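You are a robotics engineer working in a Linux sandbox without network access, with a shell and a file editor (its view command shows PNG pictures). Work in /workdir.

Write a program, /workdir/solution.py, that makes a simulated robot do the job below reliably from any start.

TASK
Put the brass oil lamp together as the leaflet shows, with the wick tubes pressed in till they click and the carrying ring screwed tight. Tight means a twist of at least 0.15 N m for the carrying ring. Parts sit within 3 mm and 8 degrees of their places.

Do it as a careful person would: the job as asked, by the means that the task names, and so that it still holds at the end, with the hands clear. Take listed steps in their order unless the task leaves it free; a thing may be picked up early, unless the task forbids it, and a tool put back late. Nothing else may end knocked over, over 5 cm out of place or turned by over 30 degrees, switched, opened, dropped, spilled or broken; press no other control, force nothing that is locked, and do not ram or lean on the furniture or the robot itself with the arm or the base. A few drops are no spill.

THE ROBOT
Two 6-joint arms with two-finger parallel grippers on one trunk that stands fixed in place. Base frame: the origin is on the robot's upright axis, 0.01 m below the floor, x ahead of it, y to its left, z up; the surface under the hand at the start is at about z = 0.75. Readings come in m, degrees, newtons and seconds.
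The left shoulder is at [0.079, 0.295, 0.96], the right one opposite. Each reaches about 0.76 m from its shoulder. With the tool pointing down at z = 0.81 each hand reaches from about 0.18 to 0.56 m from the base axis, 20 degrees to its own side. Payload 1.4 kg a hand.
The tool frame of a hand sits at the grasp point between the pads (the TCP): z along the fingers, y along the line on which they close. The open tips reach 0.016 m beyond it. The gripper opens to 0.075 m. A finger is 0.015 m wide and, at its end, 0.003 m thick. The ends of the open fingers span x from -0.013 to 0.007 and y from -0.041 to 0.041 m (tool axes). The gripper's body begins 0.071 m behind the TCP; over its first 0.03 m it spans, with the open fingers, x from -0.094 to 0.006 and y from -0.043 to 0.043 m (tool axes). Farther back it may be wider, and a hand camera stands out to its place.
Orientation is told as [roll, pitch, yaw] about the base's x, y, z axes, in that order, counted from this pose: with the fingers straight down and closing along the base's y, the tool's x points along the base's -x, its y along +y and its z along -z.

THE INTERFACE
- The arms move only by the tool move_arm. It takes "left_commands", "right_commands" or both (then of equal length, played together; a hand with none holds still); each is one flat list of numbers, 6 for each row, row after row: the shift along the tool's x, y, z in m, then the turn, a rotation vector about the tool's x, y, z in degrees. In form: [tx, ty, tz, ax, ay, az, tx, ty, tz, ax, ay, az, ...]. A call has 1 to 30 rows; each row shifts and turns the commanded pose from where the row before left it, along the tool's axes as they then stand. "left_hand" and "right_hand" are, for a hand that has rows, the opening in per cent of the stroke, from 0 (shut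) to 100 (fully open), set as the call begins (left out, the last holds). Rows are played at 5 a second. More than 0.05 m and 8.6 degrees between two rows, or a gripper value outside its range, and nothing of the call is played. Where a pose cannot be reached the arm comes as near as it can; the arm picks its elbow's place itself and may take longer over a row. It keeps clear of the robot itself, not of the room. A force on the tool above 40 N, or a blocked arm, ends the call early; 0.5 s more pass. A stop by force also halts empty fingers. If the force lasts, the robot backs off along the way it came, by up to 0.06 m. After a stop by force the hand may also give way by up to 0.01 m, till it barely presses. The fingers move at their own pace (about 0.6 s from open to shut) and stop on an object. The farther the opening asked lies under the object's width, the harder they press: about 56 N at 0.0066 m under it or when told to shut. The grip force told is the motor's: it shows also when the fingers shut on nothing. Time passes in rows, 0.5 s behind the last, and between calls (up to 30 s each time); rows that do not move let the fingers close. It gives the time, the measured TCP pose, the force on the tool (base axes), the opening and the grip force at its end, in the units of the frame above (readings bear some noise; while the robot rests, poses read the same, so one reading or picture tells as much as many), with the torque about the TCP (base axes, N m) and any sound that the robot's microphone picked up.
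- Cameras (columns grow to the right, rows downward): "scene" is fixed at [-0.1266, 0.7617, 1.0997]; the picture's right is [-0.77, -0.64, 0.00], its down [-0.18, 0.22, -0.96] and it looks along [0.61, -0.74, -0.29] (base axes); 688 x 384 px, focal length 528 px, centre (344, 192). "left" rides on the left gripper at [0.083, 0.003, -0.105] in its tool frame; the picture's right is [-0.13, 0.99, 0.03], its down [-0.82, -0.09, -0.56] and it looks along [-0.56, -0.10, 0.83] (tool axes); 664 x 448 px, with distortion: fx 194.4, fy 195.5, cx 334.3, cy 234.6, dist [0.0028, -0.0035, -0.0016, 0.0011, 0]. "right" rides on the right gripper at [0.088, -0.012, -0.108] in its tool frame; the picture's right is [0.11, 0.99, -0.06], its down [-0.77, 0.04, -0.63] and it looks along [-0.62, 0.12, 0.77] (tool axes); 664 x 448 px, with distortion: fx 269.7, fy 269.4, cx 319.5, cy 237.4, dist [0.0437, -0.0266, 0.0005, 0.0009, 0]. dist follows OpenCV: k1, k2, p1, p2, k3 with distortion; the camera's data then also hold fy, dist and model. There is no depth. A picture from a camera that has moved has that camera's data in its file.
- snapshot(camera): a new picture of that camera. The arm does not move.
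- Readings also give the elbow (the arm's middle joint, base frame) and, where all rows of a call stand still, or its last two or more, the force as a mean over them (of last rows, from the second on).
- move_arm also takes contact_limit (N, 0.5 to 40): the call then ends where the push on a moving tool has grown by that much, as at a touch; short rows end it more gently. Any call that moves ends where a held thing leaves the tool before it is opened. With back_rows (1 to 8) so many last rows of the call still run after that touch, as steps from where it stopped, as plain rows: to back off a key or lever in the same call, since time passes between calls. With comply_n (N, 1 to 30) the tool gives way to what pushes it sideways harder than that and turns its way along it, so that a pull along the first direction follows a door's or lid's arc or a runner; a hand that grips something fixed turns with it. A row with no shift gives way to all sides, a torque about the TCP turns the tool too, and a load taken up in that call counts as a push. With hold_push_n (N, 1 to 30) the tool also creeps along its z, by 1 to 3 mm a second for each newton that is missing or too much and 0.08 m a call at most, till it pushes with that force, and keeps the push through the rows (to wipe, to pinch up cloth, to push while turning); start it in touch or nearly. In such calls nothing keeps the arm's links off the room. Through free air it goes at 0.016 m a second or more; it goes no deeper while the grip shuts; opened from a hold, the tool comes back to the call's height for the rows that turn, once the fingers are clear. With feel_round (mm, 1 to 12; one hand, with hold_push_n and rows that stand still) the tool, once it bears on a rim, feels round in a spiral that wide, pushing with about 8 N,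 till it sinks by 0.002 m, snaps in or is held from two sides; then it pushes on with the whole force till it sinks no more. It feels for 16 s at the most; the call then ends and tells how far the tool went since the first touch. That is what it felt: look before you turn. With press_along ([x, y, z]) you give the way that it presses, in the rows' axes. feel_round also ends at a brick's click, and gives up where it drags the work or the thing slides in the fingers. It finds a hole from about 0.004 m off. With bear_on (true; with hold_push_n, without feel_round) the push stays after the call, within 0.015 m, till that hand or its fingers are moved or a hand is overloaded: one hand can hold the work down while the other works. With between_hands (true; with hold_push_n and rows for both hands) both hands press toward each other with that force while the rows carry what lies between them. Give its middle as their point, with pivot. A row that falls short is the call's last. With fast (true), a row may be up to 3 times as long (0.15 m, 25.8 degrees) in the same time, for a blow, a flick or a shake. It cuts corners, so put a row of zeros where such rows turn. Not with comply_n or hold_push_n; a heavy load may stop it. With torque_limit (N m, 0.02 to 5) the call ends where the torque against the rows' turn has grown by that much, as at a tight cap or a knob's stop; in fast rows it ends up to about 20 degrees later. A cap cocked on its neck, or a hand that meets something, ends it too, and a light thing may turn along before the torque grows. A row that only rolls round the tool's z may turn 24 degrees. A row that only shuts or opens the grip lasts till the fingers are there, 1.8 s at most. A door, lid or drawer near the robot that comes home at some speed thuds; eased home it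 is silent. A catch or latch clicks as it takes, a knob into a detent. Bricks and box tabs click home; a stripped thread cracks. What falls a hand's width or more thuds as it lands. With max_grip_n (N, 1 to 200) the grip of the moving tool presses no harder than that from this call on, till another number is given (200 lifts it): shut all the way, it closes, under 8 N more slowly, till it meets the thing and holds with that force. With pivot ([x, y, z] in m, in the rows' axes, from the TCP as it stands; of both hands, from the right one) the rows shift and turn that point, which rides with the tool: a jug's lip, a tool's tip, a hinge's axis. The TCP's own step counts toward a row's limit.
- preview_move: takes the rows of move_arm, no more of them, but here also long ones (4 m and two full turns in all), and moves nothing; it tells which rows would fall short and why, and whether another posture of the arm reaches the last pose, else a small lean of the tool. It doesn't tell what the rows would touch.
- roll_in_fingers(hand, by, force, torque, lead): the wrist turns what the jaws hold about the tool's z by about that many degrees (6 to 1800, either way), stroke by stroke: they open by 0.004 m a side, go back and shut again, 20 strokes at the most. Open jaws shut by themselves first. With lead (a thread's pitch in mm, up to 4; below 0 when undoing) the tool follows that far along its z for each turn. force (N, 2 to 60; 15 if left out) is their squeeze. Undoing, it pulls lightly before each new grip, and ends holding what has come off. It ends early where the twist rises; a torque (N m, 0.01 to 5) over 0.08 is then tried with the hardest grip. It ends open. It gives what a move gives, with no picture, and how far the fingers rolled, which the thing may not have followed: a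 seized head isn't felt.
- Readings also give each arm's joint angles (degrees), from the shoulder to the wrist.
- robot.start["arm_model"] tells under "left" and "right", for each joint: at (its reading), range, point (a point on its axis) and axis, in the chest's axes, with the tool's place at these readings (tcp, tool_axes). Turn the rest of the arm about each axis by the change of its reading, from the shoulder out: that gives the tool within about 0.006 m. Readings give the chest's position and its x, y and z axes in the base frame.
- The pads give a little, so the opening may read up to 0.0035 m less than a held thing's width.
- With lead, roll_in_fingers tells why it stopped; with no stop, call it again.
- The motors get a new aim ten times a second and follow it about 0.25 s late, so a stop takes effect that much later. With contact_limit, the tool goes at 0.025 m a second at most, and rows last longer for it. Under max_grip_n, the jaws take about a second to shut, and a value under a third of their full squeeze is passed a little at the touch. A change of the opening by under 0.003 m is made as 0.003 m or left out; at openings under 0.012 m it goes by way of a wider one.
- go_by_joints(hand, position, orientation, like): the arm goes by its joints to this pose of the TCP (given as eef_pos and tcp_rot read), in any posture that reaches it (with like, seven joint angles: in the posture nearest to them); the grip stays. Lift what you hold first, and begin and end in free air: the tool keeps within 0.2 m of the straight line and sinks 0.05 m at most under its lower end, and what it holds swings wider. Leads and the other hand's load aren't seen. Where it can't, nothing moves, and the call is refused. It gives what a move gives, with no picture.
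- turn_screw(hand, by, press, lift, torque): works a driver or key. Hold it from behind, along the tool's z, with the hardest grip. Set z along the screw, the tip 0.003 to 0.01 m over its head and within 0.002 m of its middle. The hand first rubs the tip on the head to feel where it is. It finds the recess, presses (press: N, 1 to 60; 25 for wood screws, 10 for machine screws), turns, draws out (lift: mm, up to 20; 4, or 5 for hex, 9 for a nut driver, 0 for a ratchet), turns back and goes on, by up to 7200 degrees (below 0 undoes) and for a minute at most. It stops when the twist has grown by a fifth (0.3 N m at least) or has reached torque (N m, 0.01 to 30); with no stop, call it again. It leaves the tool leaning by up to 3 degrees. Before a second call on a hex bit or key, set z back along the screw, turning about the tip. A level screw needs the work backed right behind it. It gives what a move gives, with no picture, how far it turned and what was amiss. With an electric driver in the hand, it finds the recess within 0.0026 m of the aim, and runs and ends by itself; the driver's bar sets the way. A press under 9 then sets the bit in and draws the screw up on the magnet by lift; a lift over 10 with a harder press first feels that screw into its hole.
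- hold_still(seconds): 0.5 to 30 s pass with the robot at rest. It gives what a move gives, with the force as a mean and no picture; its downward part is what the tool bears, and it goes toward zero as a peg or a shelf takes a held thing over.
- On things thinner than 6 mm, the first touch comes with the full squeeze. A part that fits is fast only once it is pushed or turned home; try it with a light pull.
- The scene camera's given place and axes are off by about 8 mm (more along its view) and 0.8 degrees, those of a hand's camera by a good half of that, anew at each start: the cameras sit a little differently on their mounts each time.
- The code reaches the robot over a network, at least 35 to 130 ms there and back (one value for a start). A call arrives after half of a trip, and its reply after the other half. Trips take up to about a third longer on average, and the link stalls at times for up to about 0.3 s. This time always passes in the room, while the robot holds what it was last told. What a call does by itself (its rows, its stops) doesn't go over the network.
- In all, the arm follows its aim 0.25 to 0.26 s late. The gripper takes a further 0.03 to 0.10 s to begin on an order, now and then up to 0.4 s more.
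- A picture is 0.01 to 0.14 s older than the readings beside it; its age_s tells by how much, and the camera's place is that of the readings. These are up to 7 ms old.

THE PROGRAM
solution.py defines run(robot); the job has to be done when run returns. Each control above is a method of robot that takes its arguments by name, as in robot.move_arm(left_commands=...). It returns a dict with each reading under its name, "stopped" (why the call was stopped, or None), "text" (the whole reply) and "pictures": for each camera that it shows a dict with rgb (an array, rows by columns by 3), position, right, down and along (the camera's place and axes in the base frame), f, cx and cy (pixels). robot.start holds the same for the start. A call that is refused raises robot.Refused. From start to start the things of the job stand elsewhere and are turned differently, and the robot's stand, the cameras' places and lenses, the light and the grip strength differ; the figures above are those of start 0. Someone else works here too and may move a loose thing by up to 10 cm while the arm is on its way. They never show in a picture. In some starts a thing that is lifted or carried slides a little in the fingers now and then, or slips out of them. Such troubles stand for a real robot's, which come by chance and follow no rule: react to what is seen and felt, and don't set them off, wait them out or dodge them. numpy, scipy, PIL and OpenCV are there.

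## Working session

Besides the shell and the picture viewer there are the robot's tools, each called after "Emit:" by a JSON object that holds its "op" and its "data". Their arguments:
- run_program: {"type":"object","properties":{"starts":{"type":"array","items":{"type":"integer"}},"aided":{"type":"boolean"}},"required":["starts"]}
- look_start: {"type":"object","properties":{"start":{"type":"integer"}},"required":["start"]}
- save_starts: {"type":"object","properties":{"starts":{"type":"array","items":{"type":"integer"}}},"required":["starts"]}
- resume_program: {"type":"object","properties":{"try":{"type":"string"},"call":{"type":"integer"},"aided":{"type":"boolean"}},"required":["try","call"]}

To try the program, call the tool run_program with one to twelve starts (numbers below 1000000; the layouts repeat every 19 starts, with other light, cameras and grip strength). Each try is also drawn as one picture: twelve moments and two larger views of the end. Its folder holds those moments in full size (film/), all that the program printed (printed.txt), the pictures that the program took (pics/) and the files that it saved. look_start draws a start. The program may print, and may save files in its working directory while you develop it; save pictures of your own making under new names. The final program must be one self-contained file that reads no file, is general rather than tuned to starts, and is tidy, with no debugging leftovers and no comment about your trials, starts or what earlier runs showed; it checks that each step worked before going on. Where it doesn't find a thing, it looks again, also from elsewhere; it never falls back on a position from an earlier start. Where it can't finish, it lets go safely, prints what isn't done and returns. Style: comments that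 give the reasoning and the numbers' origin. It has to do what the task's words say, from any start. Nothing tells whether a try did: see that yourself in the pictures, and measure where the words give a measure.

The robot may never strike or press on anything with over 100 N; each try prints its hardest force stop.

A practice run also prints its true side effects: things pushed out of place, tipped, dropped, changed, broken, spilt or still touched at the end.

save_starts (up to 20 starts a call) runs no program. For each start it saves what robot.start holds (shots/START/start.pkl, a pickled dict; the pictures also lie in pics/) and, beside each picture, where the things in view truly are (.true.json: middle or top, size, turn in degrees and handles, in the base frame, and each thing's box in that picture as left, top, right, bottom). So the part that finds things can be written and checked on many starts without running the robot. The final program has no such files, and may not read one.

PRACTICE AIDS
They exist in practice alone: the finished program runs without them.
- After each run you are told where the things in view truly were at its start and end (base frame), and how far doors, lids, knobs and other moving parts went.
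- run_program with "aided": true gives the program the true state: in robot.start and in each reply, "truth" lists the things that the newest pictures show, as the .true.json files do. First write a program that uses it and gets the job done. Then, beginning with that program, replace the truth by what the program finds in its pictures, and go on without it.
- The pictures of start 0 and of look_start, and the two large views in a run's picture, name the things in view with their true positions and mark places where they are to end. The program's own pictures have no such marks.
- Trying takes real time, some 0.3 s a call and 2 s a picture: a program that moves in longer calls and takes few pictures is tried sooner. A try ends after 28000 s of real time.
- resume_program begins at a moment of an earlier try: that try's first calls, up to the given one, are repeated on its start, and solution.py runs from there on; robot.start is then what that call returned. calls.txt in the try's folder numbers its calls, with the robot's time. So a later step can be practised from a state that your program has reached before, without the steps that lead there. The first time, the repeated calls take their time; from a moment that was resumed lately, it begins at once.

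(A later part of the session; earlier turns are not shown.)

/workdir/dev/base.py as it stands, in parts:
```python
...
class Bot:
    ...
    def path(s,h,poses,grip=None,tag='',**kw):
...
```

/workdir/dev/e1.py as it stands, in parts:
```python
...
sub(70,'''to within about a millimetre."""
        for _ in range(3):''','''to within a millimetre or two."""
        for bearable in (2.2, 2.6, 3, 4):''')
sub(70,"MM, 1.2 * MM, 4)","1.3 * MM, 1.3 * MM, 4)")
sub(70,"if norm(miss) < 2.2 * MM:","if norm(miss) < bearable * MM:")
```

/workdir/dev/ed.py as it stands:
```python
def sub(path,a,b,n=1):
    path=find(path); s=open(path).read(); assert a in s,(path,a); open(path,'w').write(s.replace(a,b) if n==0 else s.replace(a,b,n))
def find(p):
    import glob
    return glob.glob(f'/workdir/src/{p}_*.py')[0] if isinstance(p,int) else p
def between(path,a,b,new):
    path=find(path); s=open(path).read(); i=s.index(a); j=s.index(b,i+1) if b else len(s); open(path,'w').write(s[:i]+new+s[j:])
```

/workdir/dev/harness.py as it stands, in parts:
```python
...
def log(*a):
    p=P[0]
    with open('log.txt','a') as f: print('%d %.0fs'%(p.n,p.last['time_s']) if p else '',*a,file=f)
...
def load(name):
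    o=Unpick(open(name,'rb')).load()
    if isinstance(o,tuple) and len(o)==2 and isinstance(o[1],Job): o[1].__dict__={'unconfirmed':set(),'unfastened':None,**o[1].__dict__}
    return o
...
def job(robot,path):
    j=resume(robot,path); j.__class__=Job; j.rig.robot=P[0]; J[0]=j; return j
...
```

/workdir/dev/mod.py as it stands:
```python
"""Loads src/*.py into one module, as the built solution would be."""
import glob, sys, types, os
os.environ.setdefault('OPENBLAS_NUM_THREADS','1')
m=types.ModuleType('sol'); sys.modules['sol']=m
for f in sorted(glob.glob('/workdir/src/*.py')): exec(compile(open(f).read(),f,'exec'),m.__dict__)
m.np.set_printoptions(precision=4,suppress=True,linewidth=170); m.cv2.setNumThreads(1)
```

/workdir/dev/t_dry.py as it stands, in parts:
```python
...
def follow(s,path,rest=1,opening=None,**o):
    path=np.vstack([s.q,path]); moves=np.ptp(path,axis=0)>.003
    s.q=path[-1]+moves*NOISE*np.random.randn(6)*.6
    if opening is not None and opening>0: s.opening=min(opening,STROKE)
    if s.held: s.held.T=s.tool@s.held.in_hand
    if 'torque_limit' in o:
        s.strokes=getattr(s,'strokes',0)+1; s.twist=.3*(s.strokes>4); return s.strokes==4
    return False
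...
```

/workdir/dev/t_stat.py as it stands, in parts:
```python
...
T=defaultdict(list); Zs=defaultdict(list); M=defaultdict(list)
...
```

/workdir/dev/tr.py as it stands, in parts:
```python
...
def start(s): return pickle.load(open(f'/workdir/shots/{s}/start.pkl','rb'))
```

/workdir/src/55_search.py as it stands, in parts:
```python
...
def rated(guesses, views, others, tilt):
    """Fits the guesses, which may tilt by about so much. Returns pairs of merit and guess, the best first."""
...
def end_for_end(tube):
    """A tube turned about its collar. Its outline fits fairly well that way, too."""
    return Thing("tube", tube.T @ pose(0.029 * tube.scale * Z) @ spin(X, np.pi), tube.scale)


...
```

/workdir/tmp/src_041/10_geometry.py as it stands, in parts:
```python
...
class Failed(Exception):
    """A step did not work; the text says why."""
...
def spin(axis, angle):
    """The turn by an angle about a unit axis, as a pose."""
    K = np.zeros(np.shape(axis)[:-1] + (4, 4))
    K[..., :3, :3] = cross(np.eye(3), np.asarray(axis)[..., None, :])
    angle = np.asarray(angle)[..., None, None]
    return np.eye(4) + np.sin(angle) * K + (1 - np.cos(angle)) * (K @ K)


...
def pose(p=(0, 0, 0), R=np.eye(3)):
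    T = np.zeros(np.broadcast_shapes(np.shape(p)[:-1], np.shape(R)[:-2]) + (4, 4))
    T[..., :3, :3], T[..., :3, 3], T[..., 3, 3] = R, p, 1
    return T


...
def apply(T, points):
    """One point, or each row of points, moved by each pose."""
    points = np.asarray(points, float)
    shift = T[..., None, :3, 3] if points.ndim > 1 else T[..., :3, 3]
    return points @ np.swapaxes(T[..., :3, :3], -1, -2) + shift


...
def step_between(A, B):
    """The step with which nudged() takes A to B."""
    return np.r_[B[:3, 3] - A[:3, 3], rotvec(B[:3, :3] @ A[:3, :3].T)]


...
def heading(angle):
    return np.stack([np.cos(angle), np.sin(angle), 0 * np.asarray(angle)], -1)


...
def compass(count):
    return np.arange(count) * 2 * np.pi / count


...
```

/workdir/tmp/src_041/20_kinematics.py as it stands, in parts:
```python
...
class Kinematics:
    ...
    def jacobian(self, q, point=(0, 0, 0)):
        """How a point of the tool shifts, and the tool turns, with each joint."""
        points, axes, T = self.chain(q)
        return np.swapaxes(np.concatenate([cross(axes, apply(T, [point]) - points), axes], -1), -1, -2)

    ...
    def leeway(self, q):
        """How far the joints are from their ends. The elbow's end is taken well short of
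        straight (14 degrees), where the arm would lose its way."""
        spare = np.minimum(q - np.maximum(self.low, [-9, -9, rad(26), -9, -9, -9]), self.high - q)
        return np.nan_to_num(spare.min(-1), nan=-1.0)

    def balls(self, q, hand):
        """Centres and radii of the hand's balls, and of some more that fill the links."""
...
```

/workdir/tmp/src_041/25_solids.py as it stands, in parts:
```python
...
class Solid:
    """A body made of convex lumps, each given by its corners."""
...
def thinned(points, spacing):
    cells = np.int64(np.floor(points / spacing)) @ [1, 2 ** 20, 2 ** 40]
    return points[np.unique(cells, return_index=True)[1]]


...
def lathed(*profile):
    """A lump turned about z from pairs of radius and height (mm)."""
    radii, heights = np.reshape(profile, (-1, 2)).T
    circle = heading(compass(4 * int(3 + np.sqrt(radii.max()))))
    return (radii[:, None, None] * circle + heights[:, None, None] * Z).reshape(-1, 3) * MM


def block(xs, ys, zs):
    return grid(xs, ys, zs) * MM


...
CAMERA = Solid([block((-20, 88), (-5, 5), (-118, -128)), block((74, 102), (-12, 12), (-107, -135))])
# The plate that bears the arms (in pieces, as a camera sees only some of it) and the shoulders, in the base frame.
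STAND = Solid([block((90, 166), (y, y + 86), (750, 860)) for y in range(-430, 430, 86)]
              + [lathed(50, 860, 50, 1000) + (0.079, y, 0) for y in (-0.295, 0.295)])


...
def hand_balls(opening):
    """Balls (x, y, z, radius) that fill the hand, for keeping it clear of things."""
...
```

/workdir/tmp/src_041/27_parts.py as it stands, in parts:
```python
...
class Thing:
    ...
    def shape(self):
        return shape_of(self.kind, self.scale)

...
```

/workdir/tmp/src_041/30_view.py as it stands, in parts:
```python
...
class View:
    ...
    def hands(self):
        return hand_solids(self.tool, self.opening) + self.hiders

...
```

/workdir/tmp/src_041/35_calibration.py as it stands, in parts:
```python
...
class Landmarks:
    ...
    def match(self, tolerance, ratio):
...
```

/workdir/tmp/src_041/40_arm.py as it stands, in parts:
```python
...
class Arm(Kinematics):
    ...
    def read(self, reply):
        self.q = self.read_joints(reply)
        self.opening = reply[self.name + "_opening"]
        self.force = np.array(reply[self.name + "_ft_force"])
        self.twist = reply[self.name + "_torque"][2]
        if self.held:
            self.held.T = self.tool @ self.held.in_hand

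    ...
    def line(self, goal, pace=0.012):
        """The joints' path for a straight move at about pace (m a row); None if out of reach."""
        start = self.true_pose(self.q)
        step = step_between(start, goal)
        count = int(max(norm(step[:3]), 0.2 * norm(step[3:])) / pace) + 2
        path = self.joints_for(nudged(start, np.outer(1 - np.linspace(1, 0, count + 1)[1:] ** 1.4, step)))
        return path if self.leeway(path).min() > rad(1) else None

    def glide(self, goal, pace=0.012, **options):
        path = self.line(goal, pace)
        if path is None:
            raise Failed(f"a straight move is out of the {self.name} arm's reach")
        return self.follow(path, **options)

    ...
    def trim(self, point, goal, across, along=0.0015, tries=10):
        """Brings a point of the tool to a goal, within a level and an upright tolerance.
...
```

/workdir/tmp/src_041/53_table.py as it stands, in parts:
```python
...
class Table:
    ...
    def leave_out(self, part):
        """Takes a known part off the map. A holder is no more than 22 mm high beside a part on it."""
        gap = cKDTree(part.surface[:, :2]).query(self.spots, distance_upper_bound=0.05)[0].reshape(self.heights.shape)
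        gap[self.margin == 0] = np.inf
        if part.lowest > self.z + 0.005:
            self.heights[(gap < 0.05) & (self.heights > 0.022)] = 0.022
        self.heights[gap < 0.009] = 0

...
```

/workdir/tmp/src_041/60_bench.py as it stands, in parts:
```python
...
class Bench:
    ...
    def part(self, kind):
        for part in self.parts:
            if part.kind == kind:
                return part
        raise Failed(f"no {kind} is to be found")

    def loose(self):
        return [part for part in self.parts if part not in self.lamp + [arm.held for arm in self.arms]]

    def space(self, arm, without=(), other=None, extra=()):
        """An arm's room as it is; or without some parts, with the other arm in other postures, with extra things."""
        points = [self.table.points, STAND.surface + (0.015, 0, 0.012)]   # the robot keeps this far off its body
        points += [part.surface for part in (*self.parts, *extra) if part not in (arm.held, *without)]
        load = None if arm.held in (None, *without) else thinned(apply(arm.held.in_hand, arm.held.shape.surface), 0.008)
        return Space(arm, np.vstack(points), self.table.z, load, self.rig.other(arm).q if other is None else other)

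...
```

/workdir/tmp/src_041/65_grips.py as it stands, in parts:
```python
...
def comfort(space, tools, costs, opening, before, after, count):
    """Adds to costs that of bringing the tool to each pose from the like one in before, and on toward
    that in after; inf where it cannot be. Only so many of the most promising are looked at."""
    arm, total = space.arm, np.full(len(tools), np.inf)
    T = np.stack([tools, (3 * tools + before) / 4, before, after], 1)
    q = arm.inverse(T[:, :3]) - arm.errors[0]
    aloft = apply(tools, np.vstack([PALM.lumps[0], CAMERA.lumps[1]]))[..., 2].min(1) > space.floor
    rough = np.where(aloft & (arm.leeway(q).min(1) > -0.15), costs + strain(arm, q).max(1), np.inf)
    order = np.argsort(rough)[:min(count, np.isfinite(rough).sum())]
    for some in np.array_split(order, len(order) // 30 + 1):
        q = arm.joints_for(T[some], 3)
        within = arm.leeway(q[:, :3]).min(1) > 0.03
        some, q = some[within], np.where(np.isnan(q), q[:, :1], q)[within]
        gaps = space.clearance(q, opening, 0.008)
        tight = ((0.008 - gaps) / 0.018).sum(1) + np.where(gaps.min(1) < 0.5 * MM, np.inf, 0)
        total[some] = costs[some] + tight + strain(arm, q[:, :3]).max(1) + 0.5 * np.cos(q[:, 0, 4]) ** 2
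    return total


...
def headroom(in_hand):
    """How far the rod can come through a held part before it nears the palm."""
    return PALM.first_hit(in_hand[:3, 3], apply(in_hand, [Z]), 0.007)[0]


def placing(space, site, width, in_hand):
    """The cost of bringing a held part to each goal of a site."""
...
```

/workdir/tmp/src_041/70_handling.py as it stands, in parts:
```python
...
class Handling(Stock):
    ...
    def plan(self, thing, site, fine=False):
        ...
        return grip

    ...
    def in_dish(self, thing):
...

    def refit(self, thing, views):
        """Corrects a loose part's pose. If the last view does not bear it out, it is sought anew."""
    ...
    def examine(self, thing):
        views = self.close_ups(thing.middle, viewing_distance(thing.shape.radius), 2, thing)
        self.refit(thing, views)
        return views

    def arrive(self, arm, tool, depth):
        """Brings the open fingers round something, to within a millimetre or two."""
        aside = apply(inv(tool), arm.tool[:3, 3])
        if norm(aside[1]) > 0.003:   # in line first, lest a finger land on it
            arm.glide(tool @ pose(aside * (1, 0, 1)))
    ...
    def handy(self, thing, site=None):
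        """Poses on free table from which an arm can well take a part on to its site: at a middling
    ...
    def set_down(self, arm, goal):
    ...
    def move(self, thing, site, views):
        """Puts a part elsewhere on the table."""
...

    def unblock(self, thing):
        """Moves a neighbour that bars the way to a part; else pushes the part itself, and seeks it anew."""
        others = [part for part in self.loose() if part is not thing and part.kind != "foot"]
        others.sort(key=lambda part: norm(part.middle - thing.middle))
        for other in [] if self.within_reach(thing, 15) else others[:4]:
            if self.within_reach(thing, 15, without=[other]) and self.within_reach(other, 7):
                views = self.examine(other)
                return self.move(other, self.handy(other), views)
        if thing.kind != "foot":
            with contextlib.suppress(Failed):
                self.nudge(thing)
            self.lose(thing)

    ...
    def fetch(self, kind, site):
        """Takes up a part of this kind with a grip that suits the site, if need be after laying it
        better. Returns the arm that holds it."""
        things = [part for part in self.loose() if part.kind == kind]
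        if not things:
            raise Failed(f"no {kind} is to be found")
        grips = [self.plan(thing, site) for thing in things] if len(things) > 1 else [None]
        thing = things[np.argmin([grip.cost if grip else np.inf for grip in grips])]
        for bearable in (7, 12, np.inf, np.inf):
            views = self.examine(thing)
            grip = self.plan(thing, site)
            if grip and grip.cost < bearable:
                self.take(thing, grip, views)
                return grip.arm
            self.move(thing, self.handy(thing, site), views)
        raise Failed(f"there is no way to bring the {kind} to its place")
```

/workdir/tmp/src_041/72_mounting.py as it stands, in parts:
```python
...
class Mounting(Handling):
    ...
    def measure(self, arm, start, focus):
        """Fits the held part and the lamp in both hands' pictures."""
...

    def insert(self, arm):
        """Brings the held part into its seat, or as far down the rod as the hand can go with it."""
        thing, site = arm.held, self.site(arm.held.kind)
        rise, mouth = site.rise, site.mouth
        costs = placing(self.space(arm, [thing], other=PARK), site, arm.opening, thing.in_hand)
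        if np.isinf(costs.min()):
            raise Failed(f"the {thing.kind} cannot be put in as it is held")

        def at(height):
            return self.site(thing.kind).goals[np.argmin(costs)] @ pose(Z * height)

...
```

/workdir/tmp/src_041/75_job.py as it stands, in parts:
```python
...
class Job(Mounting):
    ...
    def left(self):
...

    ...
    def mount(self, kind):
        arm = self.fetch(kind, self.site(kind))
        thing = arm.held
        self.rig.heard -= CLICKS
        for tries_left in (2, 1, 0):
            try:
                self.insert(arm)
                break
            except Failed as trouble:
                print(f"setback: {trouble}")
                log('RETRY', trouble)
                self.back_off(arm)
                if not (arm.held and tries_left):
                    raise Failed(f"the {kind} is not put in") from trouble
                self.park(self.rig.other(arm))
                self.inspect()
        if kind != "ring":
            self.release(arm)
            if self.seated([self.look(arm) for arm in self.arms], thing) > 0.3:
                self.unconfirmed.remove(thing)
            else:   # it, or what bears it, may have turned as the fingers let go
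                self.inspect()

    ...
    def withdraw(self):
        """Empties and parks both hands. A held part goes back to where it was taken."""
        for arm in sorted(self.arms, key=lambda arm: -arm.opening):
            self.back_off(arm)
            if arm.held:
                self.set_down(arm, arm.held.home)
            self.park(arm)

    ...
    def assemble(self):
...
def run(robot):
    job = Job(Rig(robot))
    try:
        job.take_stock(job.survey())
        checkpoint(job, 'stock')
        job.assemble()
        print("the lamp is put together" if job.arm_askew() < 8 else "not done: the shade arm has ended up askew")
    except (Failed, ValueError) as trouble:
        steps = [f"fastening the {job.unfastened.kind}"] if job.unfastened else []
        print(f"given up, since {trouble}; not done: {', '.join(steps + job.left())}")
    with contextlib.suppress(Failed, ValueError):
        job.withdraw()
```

```bash
cd /workdir; cat > tmp/pole.py <<'E'
import json,numpy as np,cv2
im=cv2.imread('runs/041_start43/film/11_673s.png'); print(im.shape)
import glob
f=sorted(glob.glob('runs/041_start43/pics/*scene*'))[:3]; print(f)
j=json.load(open('start0/pics/000_scene.json')); print(j)
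im=cv2.imread('start0/pics/000_scene.png')
P=np.array(j['position']);R=np.array([j['right'],j['down'],j['along']])
def pr(p):
    c=R@(np.array(p)-P); return np.array([j['cx']+j['f']*c[0]/c[2],j['cy']+j['f']*c[1]/c[2]])
im=cv2.resize(cv2.convertScaleAbs(im,alpha=1.8),None,fx=2,fy=2)
for x in (-0.1,-.05,0,.05,.1):
    for z in np.arange(0.85,1.3,.05):
        u=pr((x,0,z))*2; cv2.circle(im,tuple(u.astype(int).tolist()),2,(0,0,255) if x==0 else (0,255,0),-1)
cv2.imwrite('tmp/pole.png',im[:,700:])
E
python tmp/pole.py
```

```text
(400, 640, 3)
['runs/041_start43/pics/000_scene.json', 'runs/041_start43/pics/000_scene.png']
{'position': [-0.1266, 0.7617, 1.0997], 'right': [-0.7696, -0.6385, 0.0], 'down': [-0.1833, 0.2209, -0.9579], 'along': [0.6116, -0.7372, -0.287], 'f': 527.5, 'cx': 344.0, 'cy': 192.0, 'age_s': 0.021}
```

View /workdir/tmp/pole.png

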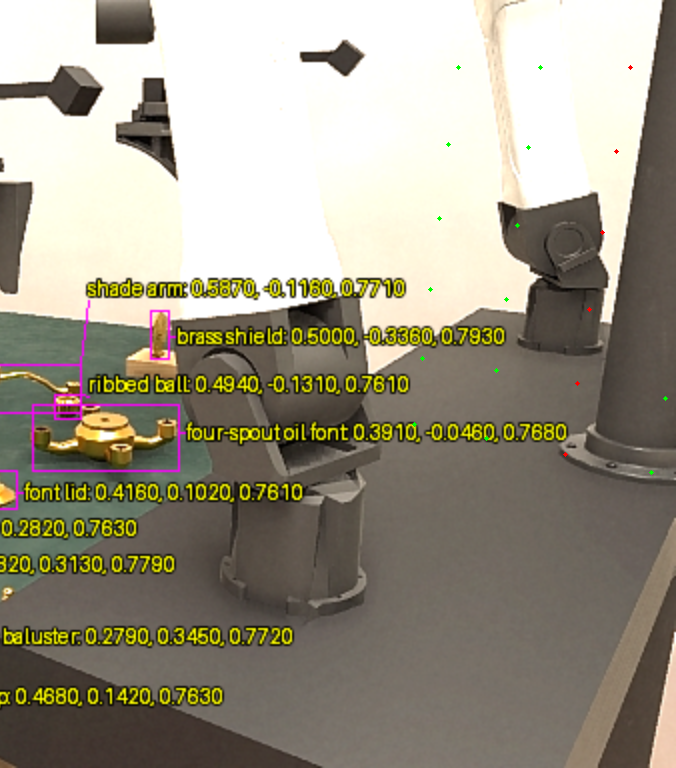

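```bash
cd /workdir/dev; cat > t_pole.py <<'E'
from rect import *
j=load('/workdir/runs/041_start43/ck_stock.pkl')[1]
for side,q in ((1,[109,-17,109,87,144,77]),(1,[100,-15,112,87,137,56]),(0,[98,-16,135,38,144,23]),(0,[86,-28,115,61,132,35]),(0,[65,-25,110,81,123,52])):
    arm=j.arms[side]; q=rad(q)
    hand=hand_balls(.075); c,r=arm.balls(q,hand)
    d=norm(c[:,:2]-(-.045,0),axis=1)-r-.035
    b=d.argmin(); d2=d[len(hand):]
    print(side,round(d[b]*1e3),b-len(hand),c[b].round(3),'links',(d2*1e3).round(), 'minx',c[:,0].min().round(3),'minz',(c[:,2]-r).min().round(3))
E
python t_pole.py; python - <<'E'
import pickle,glob
f=sorted(glob.glob('/workdir/shots/*/start.pkl'))[0]
s=pickle.load(open(f,'rb'))
print(s['arm_model']['left']['range'],s['arm_model']['right']['range'])
E
```

```text
1 -16 9 [-0.026 -0.063  1.184] links [265. 276. 286. 247. 206. 164. 122.  81.  39. -16.] minx -0.029 minz 1.032
1 -9 9 [ 0.011 -0.048  1.16 ] links [259. 268. 277. 233. 192. 152. 111.  71.  33.  -9.] minx 0.0 minz 0.997
0 1 9 [0.03  0.035 1.093] links [267. 278. 289. 229. 194. 159. 125.  91.  59.   1.] minx 0.028 minz 0.918
0 67 9 [0.081 0.08  1.224] links [297. 315. 333. 300. 262. 224. 187. 152. 119.  67.] minx 0.043 minz 1.033
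0 146 9 [0.157 0.106 1.216] links [276. 289. 302. 277. 246. 217. 192. 171. 156. 146.] minx 0.012 minz 1.02
[[-148.0, 173.0], [-88.0, 118.0], [0.0, 0.0], [2.0, 175.0], [-88.0, 88.0], [2.0, 178.0], [-118.0, 118.0]] [[-148.0, 173.0], [-88.0, 118.0], [0.0, 0.0], [2.0, 175.0], [-88.0, 88.0], [2.0, 178.0], [-118.0, 118.0]]
```

```bash
cd /workdir/dev; grep -n "PERCHED\s*=\|^RESTS\|^FOLD\|^SMALL" -A2 ../src/*.py | head -20; PYTHONPATH=. python - <<'E'
from ed import *
sub(25,'''# The plate that bears the arms (in pieces, as a camera sees only some of it) and the shoulders, in the base frame.
STAND = Solid([block((90, 166), (y, y + 86), (750, 860)) for y in range(-430, 430, 86)]
              + [lathed(50, 860, 50, 1000) + (0.079, y, 0) for y in (-0.295, 0.295)])
''','''# The robot's body in the base frame, as the scene camera shows it: the plate that bears the arms (its
# front in pieces, as a camera sees only some of it), the pole between them, and the shoulders.
STAND = Solid([block((90, 166), (y, y + 86), (750, 860)) for y in range(-430, 430, 86)]
              + [block((-100, 90), (-430, 430), (857, 860)), lathed(35, 860, 35, 1400) - 0.045 * X]
              + [lathed(50, 860, 50, 1000) + (0.079, y, 0) for y in (-0.295, 0.295)])
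OFF_LIMITS = thinned(STAND.surface, 0.005) + (0.015, 0, 0.012)   # the robot stops an arm this far from its body
''')
sub(60,'''[self.table.points, STAND.surface + (0.015, 0, 0.012)]   # the robot keeps this far off its body''','''[self.table.points, OFF_LIMITS]''')
sub(53,'''if part.lowest > self.z + 0.005:''','''if part.lowest > self.z + 0.005 or part.kind in ("shield", "ring"):''')
sub(65,'''        within = arm.leeway(q[:, :3]).min(1) > 0.03
        some, q = some[within], np.where(np.isnan(q), q[:, :1], q)[within]
''','''        within = arm.leeway(q[:, :3]).min(1) > 0.03
        some, q = some[within], np.where(np.isnan(q), q[:, :1], q)[within]
        chancy = 2 * (arm.leeway(q[:, :3]).min(1) < 0.07)   # a grip never turns out quite as planned
''')
sub(65,'''costs[some] + tight + strain''','''costs[some] + tight + chancy + strain''')
sub(70,'''2, thing)
        self.refit(thing, views)
''','''2, thing)
        if thing.kind == "tube":
            twin, others = end_for_end(thing), [part for part in self.parts if part is not thing]
            if any(best is twin for _, best in rated([copy.copy(thing), twin], views, others, 0.05)[:1]):
                log('FLIPPED')
                thing.T = twin.T
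        self.refit(thing, views)
''')
sub(70,'''    def unblock(self, thing):''','''    def put_aside(self, thing):
        self.uncover(thing)
        views = self.examine(thing)
        self.move(thing, self.handy(thing), views)

    def put_back(self, arm):
        """Sets a held part down where it was taken; if that is awkward or has been tried, on free table."""
        thing = arm.held
        goals, costs = self.handy(thing)[:2]
        if thing.home is not None:
            homes, thing.home = thing.home @ spin(Z, compass(FOLD.get(thing.kind, 24))), None
            goals, costs = np.vstack([homes, goals]), np.r_[np.zeros(len(homes)), costs + 8]
        site = Site(goals, costs + np.random.rand(len(goals)), 0)
        costs = placing(self.space(arm, [thing], other=PARK), site, arm.opening, thing.in_hand)
        log('put back', np.argmin(costs), costs.min())
        self.set_down(arm, goals[np.argmin(costs)])

    def uncover(self, thing):
        """Moves any larger part under which a part has rolled, lest it be lifted along."""
        above = thing.surface + np.arange(0.005, 0.04, 0.002)[:, None, None] * Z
        for other in [] if self.in_dish(thing) else self.loose():
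            if other.kind in ("dish", "font", "arm") and other.shape.radius > thing.shape.radius:
                if cKDTree(other.surface).query(above, distance_upper_bound=MM)[0].min() < MM:
                    log('UNCOVER', thing.kind, other.kind)
                    self.put_aside(other)

    def unblock(self, thing):''')
sub(70,'''                views = self.examine(other)
                return self.move(other, self.handy(other), views)
''','''                return self.put_aside(other)
''')
sub(70,'''        for bearable in (7, 12, np.inf, np.inf):
            views = self.examine(thing)
            grip = self.plan(thing, site)
            if grip and grip.cost < bearable:
''','''        self.uncover(thing)
        for bearable in (7, 12, np.inf, np.inf):
            views = self.examine(thing)
            racked = kind == "shield" and thing.T[2, 2] > 0.95   # it could only be laid worse
            grip = self.plan(thing, site) or racked and self.plan(thing, site, fine=True)
            if grip and (grip.cost < bearable or racked or not self.plan(thing, self.handy(thing, site))):
''')
sub(75,'''                views = self.examine(thing)
                self.move(thing, self.handy(thing), views)
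''','''                self.put_aside(thing)
''')
sub(75,'''        """Empties and parks both hands. A held part goes back to where it was taken."""''','''        """Empties and parks both hands."""''')
sub(75,'''self.set_down(arm, arm.held.home)''','''self.put_back(arm)''')
sub(75,'''    with contextlib.suppress(Failed, ValueError):
        job.withdraw()''','''    for _ in range(3):
        with contextlib.suppress(Failed, ValueError):
            return job.withdraw()''')
sub(75,'''            try:
                self.insert(arm)
                break
''','''            costs = placing(self.space(arm, [thing], other=PARK), self.site(kind), arm.opening, thing.in_hand)
            if np.isinf(costs.min()):
                raise Failed(f"the {kind} cannot be put in as it is held")
            try:
                self.insert(arm, np.argmin(costs))
                break
''')
between(72,'''    def insert(self, arm):''','''        def at(height):''','''    def insert(self, arm, goal):
        """Brings the held part into that goal of its site, or as far down the rod as the hand can go with it."""
        thing, site = arm.held, self.site(arm.held.kind)
        rise, mouth = site.rise, site.mouth

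''')
sub(72,'''.goals[np.argmin(costs)] @ pose(Z * height)''','''.goals[goal] @ pose(Z * height)''')
E
grep -n "def insert" -A14 ../src/72_mounting.py; cat t_stat.py | head -40
```

```text
../src/55_search.py:5:SMALL = ["ball", "cap", "tube"]                # these can be told apart from near by only
../src/55_search.py:6:PERCHED = ("shield", "ring", "cap", "tube")   # these may be on a holder or in the dish
../src/55_search.py:7:FOLD = {"font": 4, "arm": 2, "ring": 2, "shield": 2}   # the other parts are round
../src/55_search.py-8-# The tilts from upright (degrees, about its x axis) at which a part can rest.
../src/55_search.py:9:RESTS = {"foot": [0], "baluster": (0, 88, 102, 180), "ball": (0, 90), "tube": (90, 0), "cap": (0, 90),
../src/55_search.py-10-         "lid": (0, 135, 180), "dish": (0, 172), "font": (0, 180), "arm": (0, 85), "ring": (0, 95), "shield": (0, 94)}
../src/55_search.py-11-
144:    def insert(self, arm, goal):
145-        """Brings the held part into that goal of its site, or as far down the rod as the hand can go with it."""
146-        thing, site = arm.held, self.site(arm.held.kind)
147-        rise, mouth = site.rise, site.mouth
148-
149-        def at(height):
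150-            return self.site(thing.kind).goals[goal] @ pose(Z * height)
151-
152-        self.park(self.rig.other(arm))
153-        above = at(rise + 0.02) @ inv(thing.in_hand)
154-        self.reach(arm, above)
155-        arm.weigh(above)
156-        log('mass', thing.mass)
157-        entry = apply(at(rise), Z * mouth)
158-        drop = THREAD - 0.002 if thing.kind == "ring" else max(0, site.rod - headroom(thing.in_hand))
import glob,re,sys,numpy as np
from collections import defaultdict,Counter
T=defaultdict(list); Zs=defaultdict(list); M=defaultdict(list)
vec=lambda l:np.array(re.search(r'\[(.*?)\]',l)[1].split(),float)
for f in sorted(sum((glob.glob(f'/workdir/runs/{r}_*/log.txt') for r in sys.argv[1:]),[])):
    kind=None; n=0; L=open(f).read().split('\n')
    for k,l in enumerate(L):
        w=l.split()
        if len(w)<4: continue
        if w[2]=='plan': kind=w[3]
        if w[2]=='entered':
            m=next(x for x in L[k+1:] if 'sought' not in x)
            if 'measure' not in m: continue
            z=vec(l)[2]+vec(m)[2]-vec(m.split('lamp')[1])[2]; nx=L[L.index(m,k)+1]
            if 'missed' in nx: n+=1; M[kind].append(z)
            else: T[kind].append(n); n=0; Zs[kind].append(z)
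for k in T: print(k,sorted(Counter(T[k]).items()),'\n    in',np.sort(Zs[k])[::-1][:14].round(1),'med',np.median(Zs[k]).round(1),'\n    miss',np.sort(M[k]).round(1)[:24])
```

```bash
cd /workdir; cat > dev/t_depth.py <<'E'
import glob,re,collections,numpy as np,sys
D=collections.defaultdict(list)
def nums(s): return [float(x) for x in re.search(r'\[([^\]]*)\]',s).group(1).split()]
for f in sorted(sum((glob.glob('/workdir/runs/%s_*/log.txt'%r) for r in sys.argv[1:]),[])):
    L=open(f).read().split('\n'); kind=None
    for i,l in enumerate(L):
        m=re.match(r'\d+ \d+s plan (\w+)',l)
        if m: kind=m.group(1)
        if ' entered [' in l:
            nxt=[x for x in L[i+1:i+4] if ' measure [' in x]
            if nxt: D[kind].append(round(-(nums(l)[2]+nums(nxt[0])[2]-nums(nxt[0].split('lamp')[1])[2]),1))
for k,v in D.items():
    v=np.array(v); print(k,len(v),np.histogram(v,[-9,-1,0,1,2,3,4,5,6,7,8,9,10,20])[0])
E
echo "bins -9,-1,0,1,2,3,4,5,6,7,8,9,10,20"; python dev/t_depth.py 038 039 041
```

```text
bins -9,-1,0,1,2,3,4,5,6,7,8,9,10,20
baluster 32 [0 1 1 2 3 1 1 2 3 8 7 2 1]
dish 39 [0 6 4 5 0 0 2 3 4 7 2 5 1]
ball 26 [0 0 2 0 0 0 0 1 5 7 7 3 1]
font 29 [0 1 4 1 0 0 0 1 2 8 5 7 0]
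tube 234 [10  2 23 21 11  7  7 21 22 25  4  0  0]
cap 87 [ 0  1  0  1  5  5 12 10 20 17  9  5  2]
lid 32 [0 0 4 5 2 1 2 2 1 5 4 5 1]
arm 55 [ 3  0  3 22  9  3  0  0  3  4  3  3  2]
ring 23 [0 0 0 2 2 2 0 3 3 4 6 0 1]
shield 76 [20 16  1  0  0  0  2  1  5 12 12  5  2]
```

```bash
cd /workdir/dev; PYTHONPATH=. python - <<'E'
from ed import *
between(72,'''        for _ in range(7):
            arm.glide(at(rise + 0.004)''','''        for height in np.linspace(rise - 0.009''','''        for attempt in range(7):
            arm.glide(at(rise + 0.004) @ inv(thing.in_hand), 0.005)
            self.measure(arm, 0.001, entry)
            # Repeated misses mean that the pictures mislead; the aim then wanders round by the golden angle.
            aim = apply(at(rise), Z * mouth) + (attempt > 1) * (0.5 + 0.1 * attempt) * MM * heading(2.4 * attempt)
            # The last bit is left to the shoulder alone, so that no other joint slips.
            point = apply(thing.in_hand, Z * mouth)
            way = arm.jacobian(arm.q, point)[:3, 1]
            arm.trim(point, aim + 0.003 * way / way[2], 0.4 * MM, tries=6)
            log('trimmed', (step_between(at(rise), thing.T) / MM).round(1))
            for _ in range(2):   # on the rim, it seems to be up to 3 mm deep; in doubt, a second push tells
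                arm.follow(arm.q + np.outer(np.linspace(0, 0.012, 6)[1:] / -way[2], np.eye(6)[1]))
                log('entered', (step_between(at(rise), thing.T) / MM).round(1), arm.force)
                self.measure(arm, 0.001, entry)
                depth = at(rise)[2, 3] - thing.T[2, 3]
                if not 0.0015 < depth < 0.004:
                    break
            if depth >= 0.004:
                break
            log('missed', (step_between(at(rise), thing.T) / MM).round(1), arm.force)
        else:
            raise Failed(f"the {thing.kind} does not go in")
        drops = max(drop, site.rod - headroom(thing.in_hand)) + np.arange(0, rise / 4, 0.004)
        drop = next((drop for drop in drops if arm.line(at(drop) @ inv(thing.in_hand)) is not None), drops[0])
''')
E
sed -n 144,200p ../src/72_mounting.py; cat t_dry.py
```

```text
    def insert(self, arm, goal):
        """Brings the held part into that goal of its site, or as far down the rod as the hand can go with it."""
        thing, site = arm.held, self.site(arm.held.kind)
        rise, mouth = site.rise, site.mouth

        def at(height):
            return self.site(thing.kind).goals[goal] @ pose(Z * height)

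        self.park(self.rig.other(arm))
        above = at(rise + 0.02) @ inv(thing.in_hand)
        self.reach(arm, above)
        arm.weigh(above)
        log('mass', thing.mass)
        entry = apply(at(rise), Z * mouth)
        drop = THREAD - 0.002 if thing.kind == "ring" else max(0, site.rod - headroom(thing.in_hand))
        self.watch(arm, entry, arm.joints_for(at(drop) @ inv(thing.in_hand)))
        self.measure(arm, 0.002, entry + 0.01 * Z)
        for attempt in range(7):
            arm.glide(at(rise + 0.004) @ inv(thing.in_hand), 0.005)
            self.measure(arm, 0.001, entry)
            # Repeated misses mean that the pictures mislead; the aim then wanders round by the golden angle.
            aim = apply(at(rise), Z * mouth) + (attempt > 1) * (0.5 + 0.1 * attempt) * MM * heading(2.4 * attempt)
            # The last bit is left to the shoulder alone, so that no other joint slips.
            point = apply(thing.in_hand, Z * mouth)
            way = arm.jacobian(arm.q, point)[:3, 1]
            arm.trim(point, aim + 0.003 * way / way[2], 0.4 * MM, tries=6)
            log('trimmed', (step_between(at(rise), thing.T) / MM).round(1))
            for _ in range(2):   # on the rim, it seems to be up to 3 mm deep; in doubt, a second push tells
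                arm.follow(arm.q + np.outer(np.linspace(0, 0.012, 6)[1:] / -way[2], np.eye(6)[1]))
                log('entered', (step_between(at(rise), thing.T) / MM).round(1), arm.force)
                self.measure(arm, 0.001, entry)
                depth = at(rise)[2, 3] - thing.T[2, 3]
                if not 0.0015 < depth < 0.004:
                    break
            if depth >= 0.004:
                break
            log('missed', (step_between(at(rise), thing.T) / MM).round(1), arm.force)
        else:
            raise Failed(f"the {thing.kind} does not go in")
        drops = max(drop, site.rod - headroom(thing.in_hand)) + np.arange(0, rise / 4, 0.004)
        drop = next((drop for drop in drops if arm.line(at(drop) @ inv(thing.in_hand)) is not None), drops[0])
        for height in np.linspace(rise - 0.009, drop, 2 + int(rise / 0.04))[1:]:
            arm.glide(at(height) @ inv(thing.in_hand), 0.008)
            log('lowered', round(height, 4), (step_between(at(height), thing.T) / MM).round(1), arm.force, arm.opening)
            if thing.T[2, 3] > at(height)[2, 3] + 0.015:
                raise Failed(f"the {thing.kind} has jammed")
        arm.held = None
        self.seat(thing, at(0))

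    def press(self, tube):
        """Presses a tube home from above, the fingertips on its collar to both sides of the stem."""
        tips = np.array([0.0015, 0, 0.0165])
        toward, lean = grid(compass(24), rad(np.arange(0, 31, 5))).T
        tools = hand_pose(tube.at(0, 0, COLLAR_TOP), toward, lean) @ pose(-tips)
        costs = []
        for arm in self.arms:
            # The soft wrist should bear as little of the push as can be.
"""Planning-only dry run of the whole job from a stock checkpoint: ideal arms, no pictures."""
import sys; sys.path.insert(0,'/workdir/dev')
from harness import *
import types
VERB=[False]; LOG=[]
def lg(*a):
    LOG.append(' '.join(map(str,a)))
    if VERB[0] or str(a[0]) in('SETBACK','RETRY'): print(*a,flush=True)
sol.log=lg; sol.show=sol.dump=sol.checkpoint=lambda *a,**k:None
sol.print=lambda *a:None
NOISE=np.array([.003,.004,.004,.004,.005,.005])
def follow(s,path,rest=1,opening=None,**o):
    path=np.vstack([s.q,path]); moves=np.ptp(path,axis=0)>.003
    s.q=path[-1]+moves*NOISE*np.random.randn(6)*.6
    if opening is not None and opening>0: s.opening=min(opening,STROKE)
    if s.held: s.held.T=s.tool@s.held.in_hand
    if 'torque_limit' in o:
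        s.strokes=getattr(s,'strokes',0)+1; s.twist=.3*(s.strokes>4); return s.strokes==4
    return False
def trim_(s,point,goal,*a,**k):
    q=s.joints_for(shifted(s.tool,goal-apply(s.tool,point)))
    if np.isfinite(q).all(): s.q=q; s.slack*=0
    if s.held: s.held.T=s.tool@s.held.in_hand
    return True
W=[0]
def close(s,sq,opening=0.): s.squeeze=sq; s.opening=opening or W[0]
def push(s,*a): s.rig.heard.add('snap')
Arm.follow=follow; Arm.trim=trim_; Arm.close=close; Arm.push=push; Arm.anchor=lambda s:None; Arm.weigh=lambda s,g:None
Bench.look=lambda s,arm: types.SimpleNamespace(place=apply(arm.tool,arm.camera_mount()[:3,3]),arm=arm)
Handling.refit=lambda *a:None; Mounting.measure=lambda *a:None; Job.seated=lambda *a:1; Handling.draw_out=lambda *a:None
sol.fit=lambda *a,**k:None
def inspect(s): s.doubted=[]; return s.close_ups(s.lamp[0].at(0,0,130),.27,4,s.lamp[0],70)
Job.inspect=inspect
take=Handling.take
def take_(s,thing,grip,views): W[0]=grip.hold.width*MM*thing.scale; take(s,thing,grip,views)
Handling.take=take_
wt=Mounting.watch; WS=[]
def watch(s,arm,point,lowest):
    wt(s,arm,point,lowest); o=s.rig.other(arm); e=s.look(o).place-point; m=s.look(arm).place-point
    WS.append('%s:%d/%d/%d'%(arm.held.kind[:3],norm(e)*1000,deg(np.arccos(unit(e)[2])),abs(deg(wrap(azimuth(e)-azimuth(m))))))
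Mounting.watch=watch
def fresh(s):
    j=stock(s); j.__class__=Job; j.doubted=[]; j.rig.heard=set()
    for a in j.arms: a.slack=np.zeros(6)
    return j
if __name__=='__main__':
    for s in map(int,sys.argv[1:]):
        j=fresh(s); t=time.process_time(); np.random.seed(int(os.environ.get('SEED',0)))
        try: j.assemble()
        except Exception as e: print('  ',repr(e),[f'{os.path.basename(x.filename)}:{x.lineno}' for x in traceback.extract_tb(e.__traceback__)][-5:]); dump((0,j),f'/workdir/tmp/dry{s}.pkl')
        print('layout',s,'left',len(j.left()),'cpu',int(time.process_time()-t),'takes',sum('closed' in l for l in LOG),' '.join(WS),flush=True); WS.clear(); LOG.clear()
```

```bash
cd /workdir/dev; (timeout 560 python t_dry.py 0 3 5 8 12 > ../tmp/dryA.txt 2>&1 &) ; timeout 560 python t_dry.py 1 2 16 14 7 > ../tmp/dryB.txt 2>&1; sleep 5; cut -c1-150 ../tmp/dryA.txt ../tmp/dryB.txt
```

```text
   TypeError("'NoneType' object is not subscriptable") ['75_job.py:221', '75_job.py:64', '70_handling.py:265', '70_handling.py:50', '55_search.py:155'
layout 0 left 13 cpu 68 takes 7 bal:189/72/136 dis:227/81/120 bal:229/72/121 fon:284/74/113
   TypeError("'NoneType' object is not subscriptable") ['75_job.py:50', '75_job.py:46', '70_handling.py:195', '70_handling.py:50', '55_search.py:155']
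layout 3 left 18 cpu 14 takes 2 
   TypeError("'NoneType' object is not subscriptable") ['75_job.py:221', '75_job.py:64', '70_handling.py:265', '70_handling.py:50', '55_search.py:155'
layout 5 left 13 cpu 42 takes 5 bal:227/72/105 dis:227/72/105 bal:228/72/105 fon:284/74/104
   TypeError("'NoneType' object is not subscriptable") ['75_job.py:221', '75_job.py:64', '70_handling.py:265', '70_handling.py:50', '55_search.py:155'
layout 8 left 13 cpu 50 takes 6 bal:226/72/104 dis:227/72/104 bal:227/80/106 fon:227/96/123
   TypeError("'NoneType' object is not subscriptable") ['75_job.py:50', '75_job.py:46', '70_handling.py:195', '70_handling.py:50', '55_search.py:155']
layout 12 left 18 cpu 4 takes 0 
   TypeError("'NoneType' object is not subscriptable") ['75_job.py:50', '75_job.py:46', '70_handling.py:195', '70_handling.py:50', '55_search.py:155']
layout 1 left 18 cpu 25 takes 1 
   TypeError("'NoneType' object is not subscriptable") ['75_job.py:221', '75_job.py:64', '70_handling.py:265', '70_handling.py:50', '55_search.py:155'
layout 2 left 13 cpu 48 takes 6 bal:227/74/108 dis:227/72/103 bal:228/89/108 fon:283/81/98
   TypeError("'NoneType' object is not subscriptable") ['75_job.py:221', '75_job.py:64', '70_handling.py:265', '70_handling.py:50', '55_search.py:155'
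layout 16 left 13 cpu 55 takes 7 bal:227/60/135 dis:227/72/105 bal:284/74/112 fon:228/89/104
   TypeError("'NoneType' object is not subscriptable") ['75_job.py:221', '75_job.py:64', '70_handling.py:265', '70_handling.py:50', '55_search.py:155'
layout 14 left 13 cpu 55 takes 6 bal:226/72/106 dis:227/72/106 bal:227/72/106 fon:284/74/102
   TypeError("'NoneType' object is not subscriptable") ['75_job.py:221', '75_job.py:64', '70_handling.py:265', '70_handling.py:50', '55_search.py:155'
layout 7 left 13 cpu 54 takes 6 bal:228/74/111 dis:228/74/111 bal:227/72/105 fon:284/74/102
```

```bash
cd /workdir/dev; sed -i 's/^sol.fit=lambda \*a,\*\*k:None/sol.fit=lambda *a,**k:None; sol.rated=lambda *a:[]/; s/in(.SETBACK.,.RETRY.)/in("SETBACK","RETRY","UNCOVER","put back")/' t_dry.py; (timeout 570 python t_dry.py 0 3 5 8 12 > ../tmp/dryA.txt 2>&1 &) ; timeout 570 python t_dry.py 1 2 16 14 7 > ../tmp/dryB.txt 2>&1; sleep 3; cut -c1-110 ../tmp/dryA.txt ../tmp/dryB.txt
```

```text
layout 0 left 0 cpu 114 takes 20 bal:189/72/136 dis:227/81/120 bal:229/72/121 fon:284/74/113 tub:189/58/113 tu
layout 3 left 0 cpu 101 takes 21 bal:228/81/111 dis:227/81/111 bal:226/80/111 fon:285/74/95 tub:227/44/110 tub
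layout 5 left 0 cpu 86 takes 18 bal:227/72/105 dis:227/72/105 bal:228/72/105 fon:284/74/104 tub:190/58/128 tub
layout 8 left 0 cpu 88 takes 20 bal:226/72/104 dis:227/72/104 bal:227/80/106 fon:227/96/123 tub:227/58/108 tub
layout 12 left 0 cpu 102 takes 21 bal:227/72/102 dis:227/72/102 bal:227/81/103 fon:228/95/84 tub:228/45/117 tu
SETBACK a straight move is out of the right arm's reach 
layout 1 left 0 cpu 142 takes 20 bal:285/60/104 dis:229/80/123 bal:229/81/123 fon:285/74/112 tub:189/72/119 tu
layout 2 left 0 cpu 85 takes 19 bal:227/74/108 dis:227/72/103 bal:228/89/108 fon:283/81/98 tub:228/60/114 tub:
layout 16 left 0 cpu 109 takes 21 bal:227/60/135 dis:227/72/105 bal:284/74/112 fon:228/89/104 tub:227/58/106 t
layout 14 left 0 cpu 104 takes 20 bal:226/72/106 dis:227/72/106 bal:227/72/106 fon:284/74/102 tub:189/58/124 t
layout 7 left 0 cpu 110 takes 21 bal:228/74/111 dis:228/74/111 bal:227/72/105 fon:284/74/102 tub:191/58/127 tu
```

```bash
cd /workdir; cat dev/full.py; sed -n 1,200p dev/harness.py | grep -n "def job" -A22; cat > solution.py <<'E'
import sys; sys.path.insert(0,'/workdir/dev')
from rect import *
@guarded
def run(robot):
    j=job(robot,'041_start43/ck_setback1.pkl')
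    adv=Job.advance
    Job.advance=lambda s: len(s.lamp)<3 and adv(s)
    try: j.withdraw()
    except Failed as e: print('withdraw',e)
    j.assemble()
    print(j.left())
E
```

```text
import sys; sys.path.insert(0,'/workdir/dev')
from rect import *
@guarded
def run(robot):
    gate(); sol.run(begin(robot)); log('END',J[0].left())
65:def job(robot,path):
66-    j=resume(robot,path); j.__class__=Job; j.rig.robot=P[0]; J[0]=j; return j
67-J=[None]
68-def guarded(f):
69-    def run(robot):
70-        try: f(robot)
71-        except Exception as e:
72-            log('CRASH',repr(e),[f'{os.path.basename(x.filename)}:{x.lineno}' for x in traceback.extract_tb(e.__traceback__)])
73-            if J[0]: checkpoint(J[0],'crash')
74-    return run
75-import fcntl
76-G=[]
77-def gate(n=4):
78-    """at most n programs in the memory-hungry stage; leaves at checkpoint 'stock'"""
79-    import select
80-    while not G:
81-        for k in range(n):
82-            f=open(f'/workdir/tmp/gate{k}','w')
83-            try: fcntl.flock(f,fcntl.LOCK_EX|fcntl.LOCK_NB); G.append(f); break
84-            except OSError: f.close()
85-        else: select.select([],[],[],2)
86-import json
87-def reviews(run,j,a,b):
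```

Emit:
{"op": "resume_program", "data": {"try": "041_start43", "call": 318}}

```text
start 43: the program ran to its end; ended at 730 s after 115 calls; force stops 0; side effects: none; picture: runs/042_start43/film.png
truly, at the start (base frame, m): lamp foot middle [0.406, -0.049, 0.842], turned -167.0 degrees; brass baluster middle [0.299, -0.223, 0.766], turned -139.0 degrees; drip dish middle [0.58, 0.012, 0.754], turned -154.0 degrees; ribbed ball middle [0.655, 0.163, 0.755], turned -43.0 degrees; four-spout oil font middle [0.395, -0.191, 0.762], turned -80.0 degrees; font lid middle [0.648, -0.135, 0.755], turned -18.0 degrees; snuffer cap middle [0.348, 0.186, 0.758], turned 173.0 degrees; snuffer cap middle [0.538, 0.417, 0.758], turned -170.0 degrees; snuffer cap middle [0.425, 0.425, 0.758], turned 47.0 degrees; snuffer cap middle [0.365, 0.252, 0.758], turned 105.0 degrees; shade arm middle [0.532, -0.082, 0.765], turned 95.0 degrees; brass shield middle [0.375, -0.307, 0.785], turned -178.0 degrees; brass shield middle [0.43, -0.304, 0.785], turned -178.0 degrees; wick tube middle [0.35, 0.379, 0.753], turned -158.0 degrees; wick tube middle [0.455, 0.05, 0.753], turned 14.0 degrees; wick tube middle [0.335, 0.313, 0.753], turned -136.0 degrees
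truly, at the end (base frame, m): lamp foot middle [0.373, -0.055, 0.842], turned -176.0 degrees; brass baluster middle [0.373, -0.055, 0.792], turned 19.0 degrees; drip dish middle [0.373, -0.055, 0.823], turned 176.0 degrees; ribbed ball middle [0.655, 0.163, 0.755], turned -43.0 degrees; four-spout oil font middle [0.404, -0.188, 0.762], turned -80.0 degrees; font lid middle [0.648, -0.135, 0.755], turned -18.0 degrees; snuffer cap middle [0.348, 0.186, 0.758], turned 173.0 degrees; snuffer cap middle [0.538, 0.417, 0.758], turned -170.0 degrees; snuffer cap middle [0.425, 0.425, 0.758], turned 47.0 degrees; snuffer cap middle [0.365, 0.252, 0.758], turned 105.0 degrees; shade arm middle [0.532, -0.082, 0.765], turned 95.0 degrees; brass shield middle [0.375, -0.307, 0.785], turned -178.0 degrees; brass shield middle [0.43, -0.304, 0.785], turned -178.0 degrees; wick tube middle [0.35, 0.379, 0.753], turned -158.0 degrees; wick tube middle [0.455, 0.05, 0.753], turned 14.0 degrees; wick tube middle [0.335, 0.313, 0.753], turned -136.0 degrees
['ball', 'font', 'tube', 'tube', 'tube', 'tube', 'cap', 'cap', 'cap', 'cap', 'lid', 'arm', 'ring', 'shield', 'shield']
```

```bash
cd /workdir; cut -c1-170 runs/042_start43/log.txt | head -12; cat > solution.py <<'E'
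import sys; sys.path.insert(0,'/workdir/dev')
from rect import *
@guarded
def run(robot):
    j=job(robot,'041_start42/ck_setback2.pkl')
    adv=Job.advance
    Job.advance=lambda s: len(s.lamp)<4 and adv(s)
    try: j.withdraw()
    except Failed as e: print('withdraw',e)
    j.assemble()
    print(j.left())
E
```

```text
323 553s put back 7861 15.5215210906017
337 580s refit baluster [ 3.3 -1.7 -2.4] [0.44 0.41]
337 580s plan baluster [0.404 0.122 0.757] 96 ('right', 1.18, (0, 0, 43), 64, array([ 0.37 , -0.056,  0.771]), 0)
342 594s refit baluster [-0.2 -0.1  0.5] [0.47 0.42 0.46]
347 600s   arrived [1.2 0.4 2.6] [  1.1   1.1 -40.6]
353 608s   arrived [ 0.6 -0.3  3. ] [  1.1   1.1 -40.6]
357 614s   arrived [ 0.9 -0.8  0.9] [  1.1   1.1 -40.6]
359 616s   closed 0.025 [ 1.7 -2.1  0.6 -2.5  2.1 -6.6]
362 625s mass 0.17284621208781226
367 630s measure [-0.5 -0.8  2.5 22.  10.8  0.7] lamp [ 0.2 -1.2 -0.2 -1.8] [0.4  0.56] [0.57 0.39]
370 634s measure [  0.1  -0.4   0.1 -14.    3.1   0.6] lamp [-0.4  0.4 -0.9 -1. ] [0.48 0.58] [0.63 0.48]
376 641s trimmed [-1.4  0.9  2.8 -1.4 19.6 11.9]
```

Emit:
{"op": "resume_program", "data": {"try": "041_start42", "call": 339}}

```text
start 42: the program ran to its end; ended at 711 s after 107 calls; force stops 0; side effects: none; picture: runs/043_start42/film.png
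truly, at the start (base frame, m): lamp foot middle [0.465, -0.083, 0.843], turned -93.0 degrees; brass baluster middle [0.488, -0.259, 0.766], turned 137.0 degrees; drip dish middle [0.547, 0.022, 0.754], turned -84.0 degrees; ribbed ball middle [0.679, -0.272, 0.755], turned -167.0 degrees; four-spout oil font middle [0.33, -0.323, 0.762], turned -86.0 degrees; font lid middle [0.297, -0.147, 0.755], turned 65.0 degrees; snuffer cap middle [0.661, 0.132, 0.758], turned 100.0 degrees; snuffer cap middle [0.618, -0.053, 0.758], turned 120.0 degrees; snuffer cap middle [0.534, 0.169, 0.758], turned -136.0 degrees; snuffer cap middle [0.571, 0.322, 0.758], turned 106.0 degrees; shade arm middle [0.644, -0.311, 0.765], turned -27.0 degrees; brass shield middle [0.325, -0.456, 0.785], turned 146.0 degrees; brass shield middle [0.372, -0.487, 0.785], turned 146.0 degrees; wick tube middle [0.575, 0.156, 0.752], turned 9.0 degrees; wick tube middle [0.653, 0.081, 0.752], turned 19.0 degrees; wick tube middle [0.574, 0.207, 0.752], turned -84.0 degrees
truly, at the end (base frame, m): lamp foot middle [0.363, -0.059, 0.843], turned -86.0 degrees; brass baluster middle [0.363, -0.059, 0.793], turned -115.0 degrees; drip dish middle [0.363, -0.059, 0.824], turned -115.0 degrees; ribbed ball middle [0.363, -0.059, 0.844], turned -165.0 degrees; four-spout oil font middle [0.33, -0.323, 0.762], turned -86.0 degrees; font lid middle [0.297, -0.147, 0.755], turned 65.0 degrees; snuffer cap middle [0.661, 0.132, 0.758], turned 100.0 degrees; snuffer cap middle [0.618, -0.053, 0.758], turned 120.0 degrees; snuffer cap middle [0.534, 0.169, 0.758], turned -136.0 degrees; snuffer cap middle [0.571, 0.322, 0.758], turned 106.0 degrees; shade arm middle [0.508, -0.277, 0.765], turned -23.0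 degrees; brass shield middle [0.325, -0.456, 0.785], turned 146.0 degrees; wick tube middle [0.575, 0.156, 0.752], turned 9.0 degrees; wick tube middle [0.653, 0.081, 0.752], turned 19.0 degrees; wick tube middle [0.574, 0.207, 0.752], turned -84.0 degrees; wick tube middle [0.32, 0.116, 0.752], turned -97.0 degrees
['font', 'tube', 'tube', 'tube', 'tube', 'cap', 'cap', 'cap', 'cap', 'lid', 'arm', 'ring', 'shield', 'shield']
```

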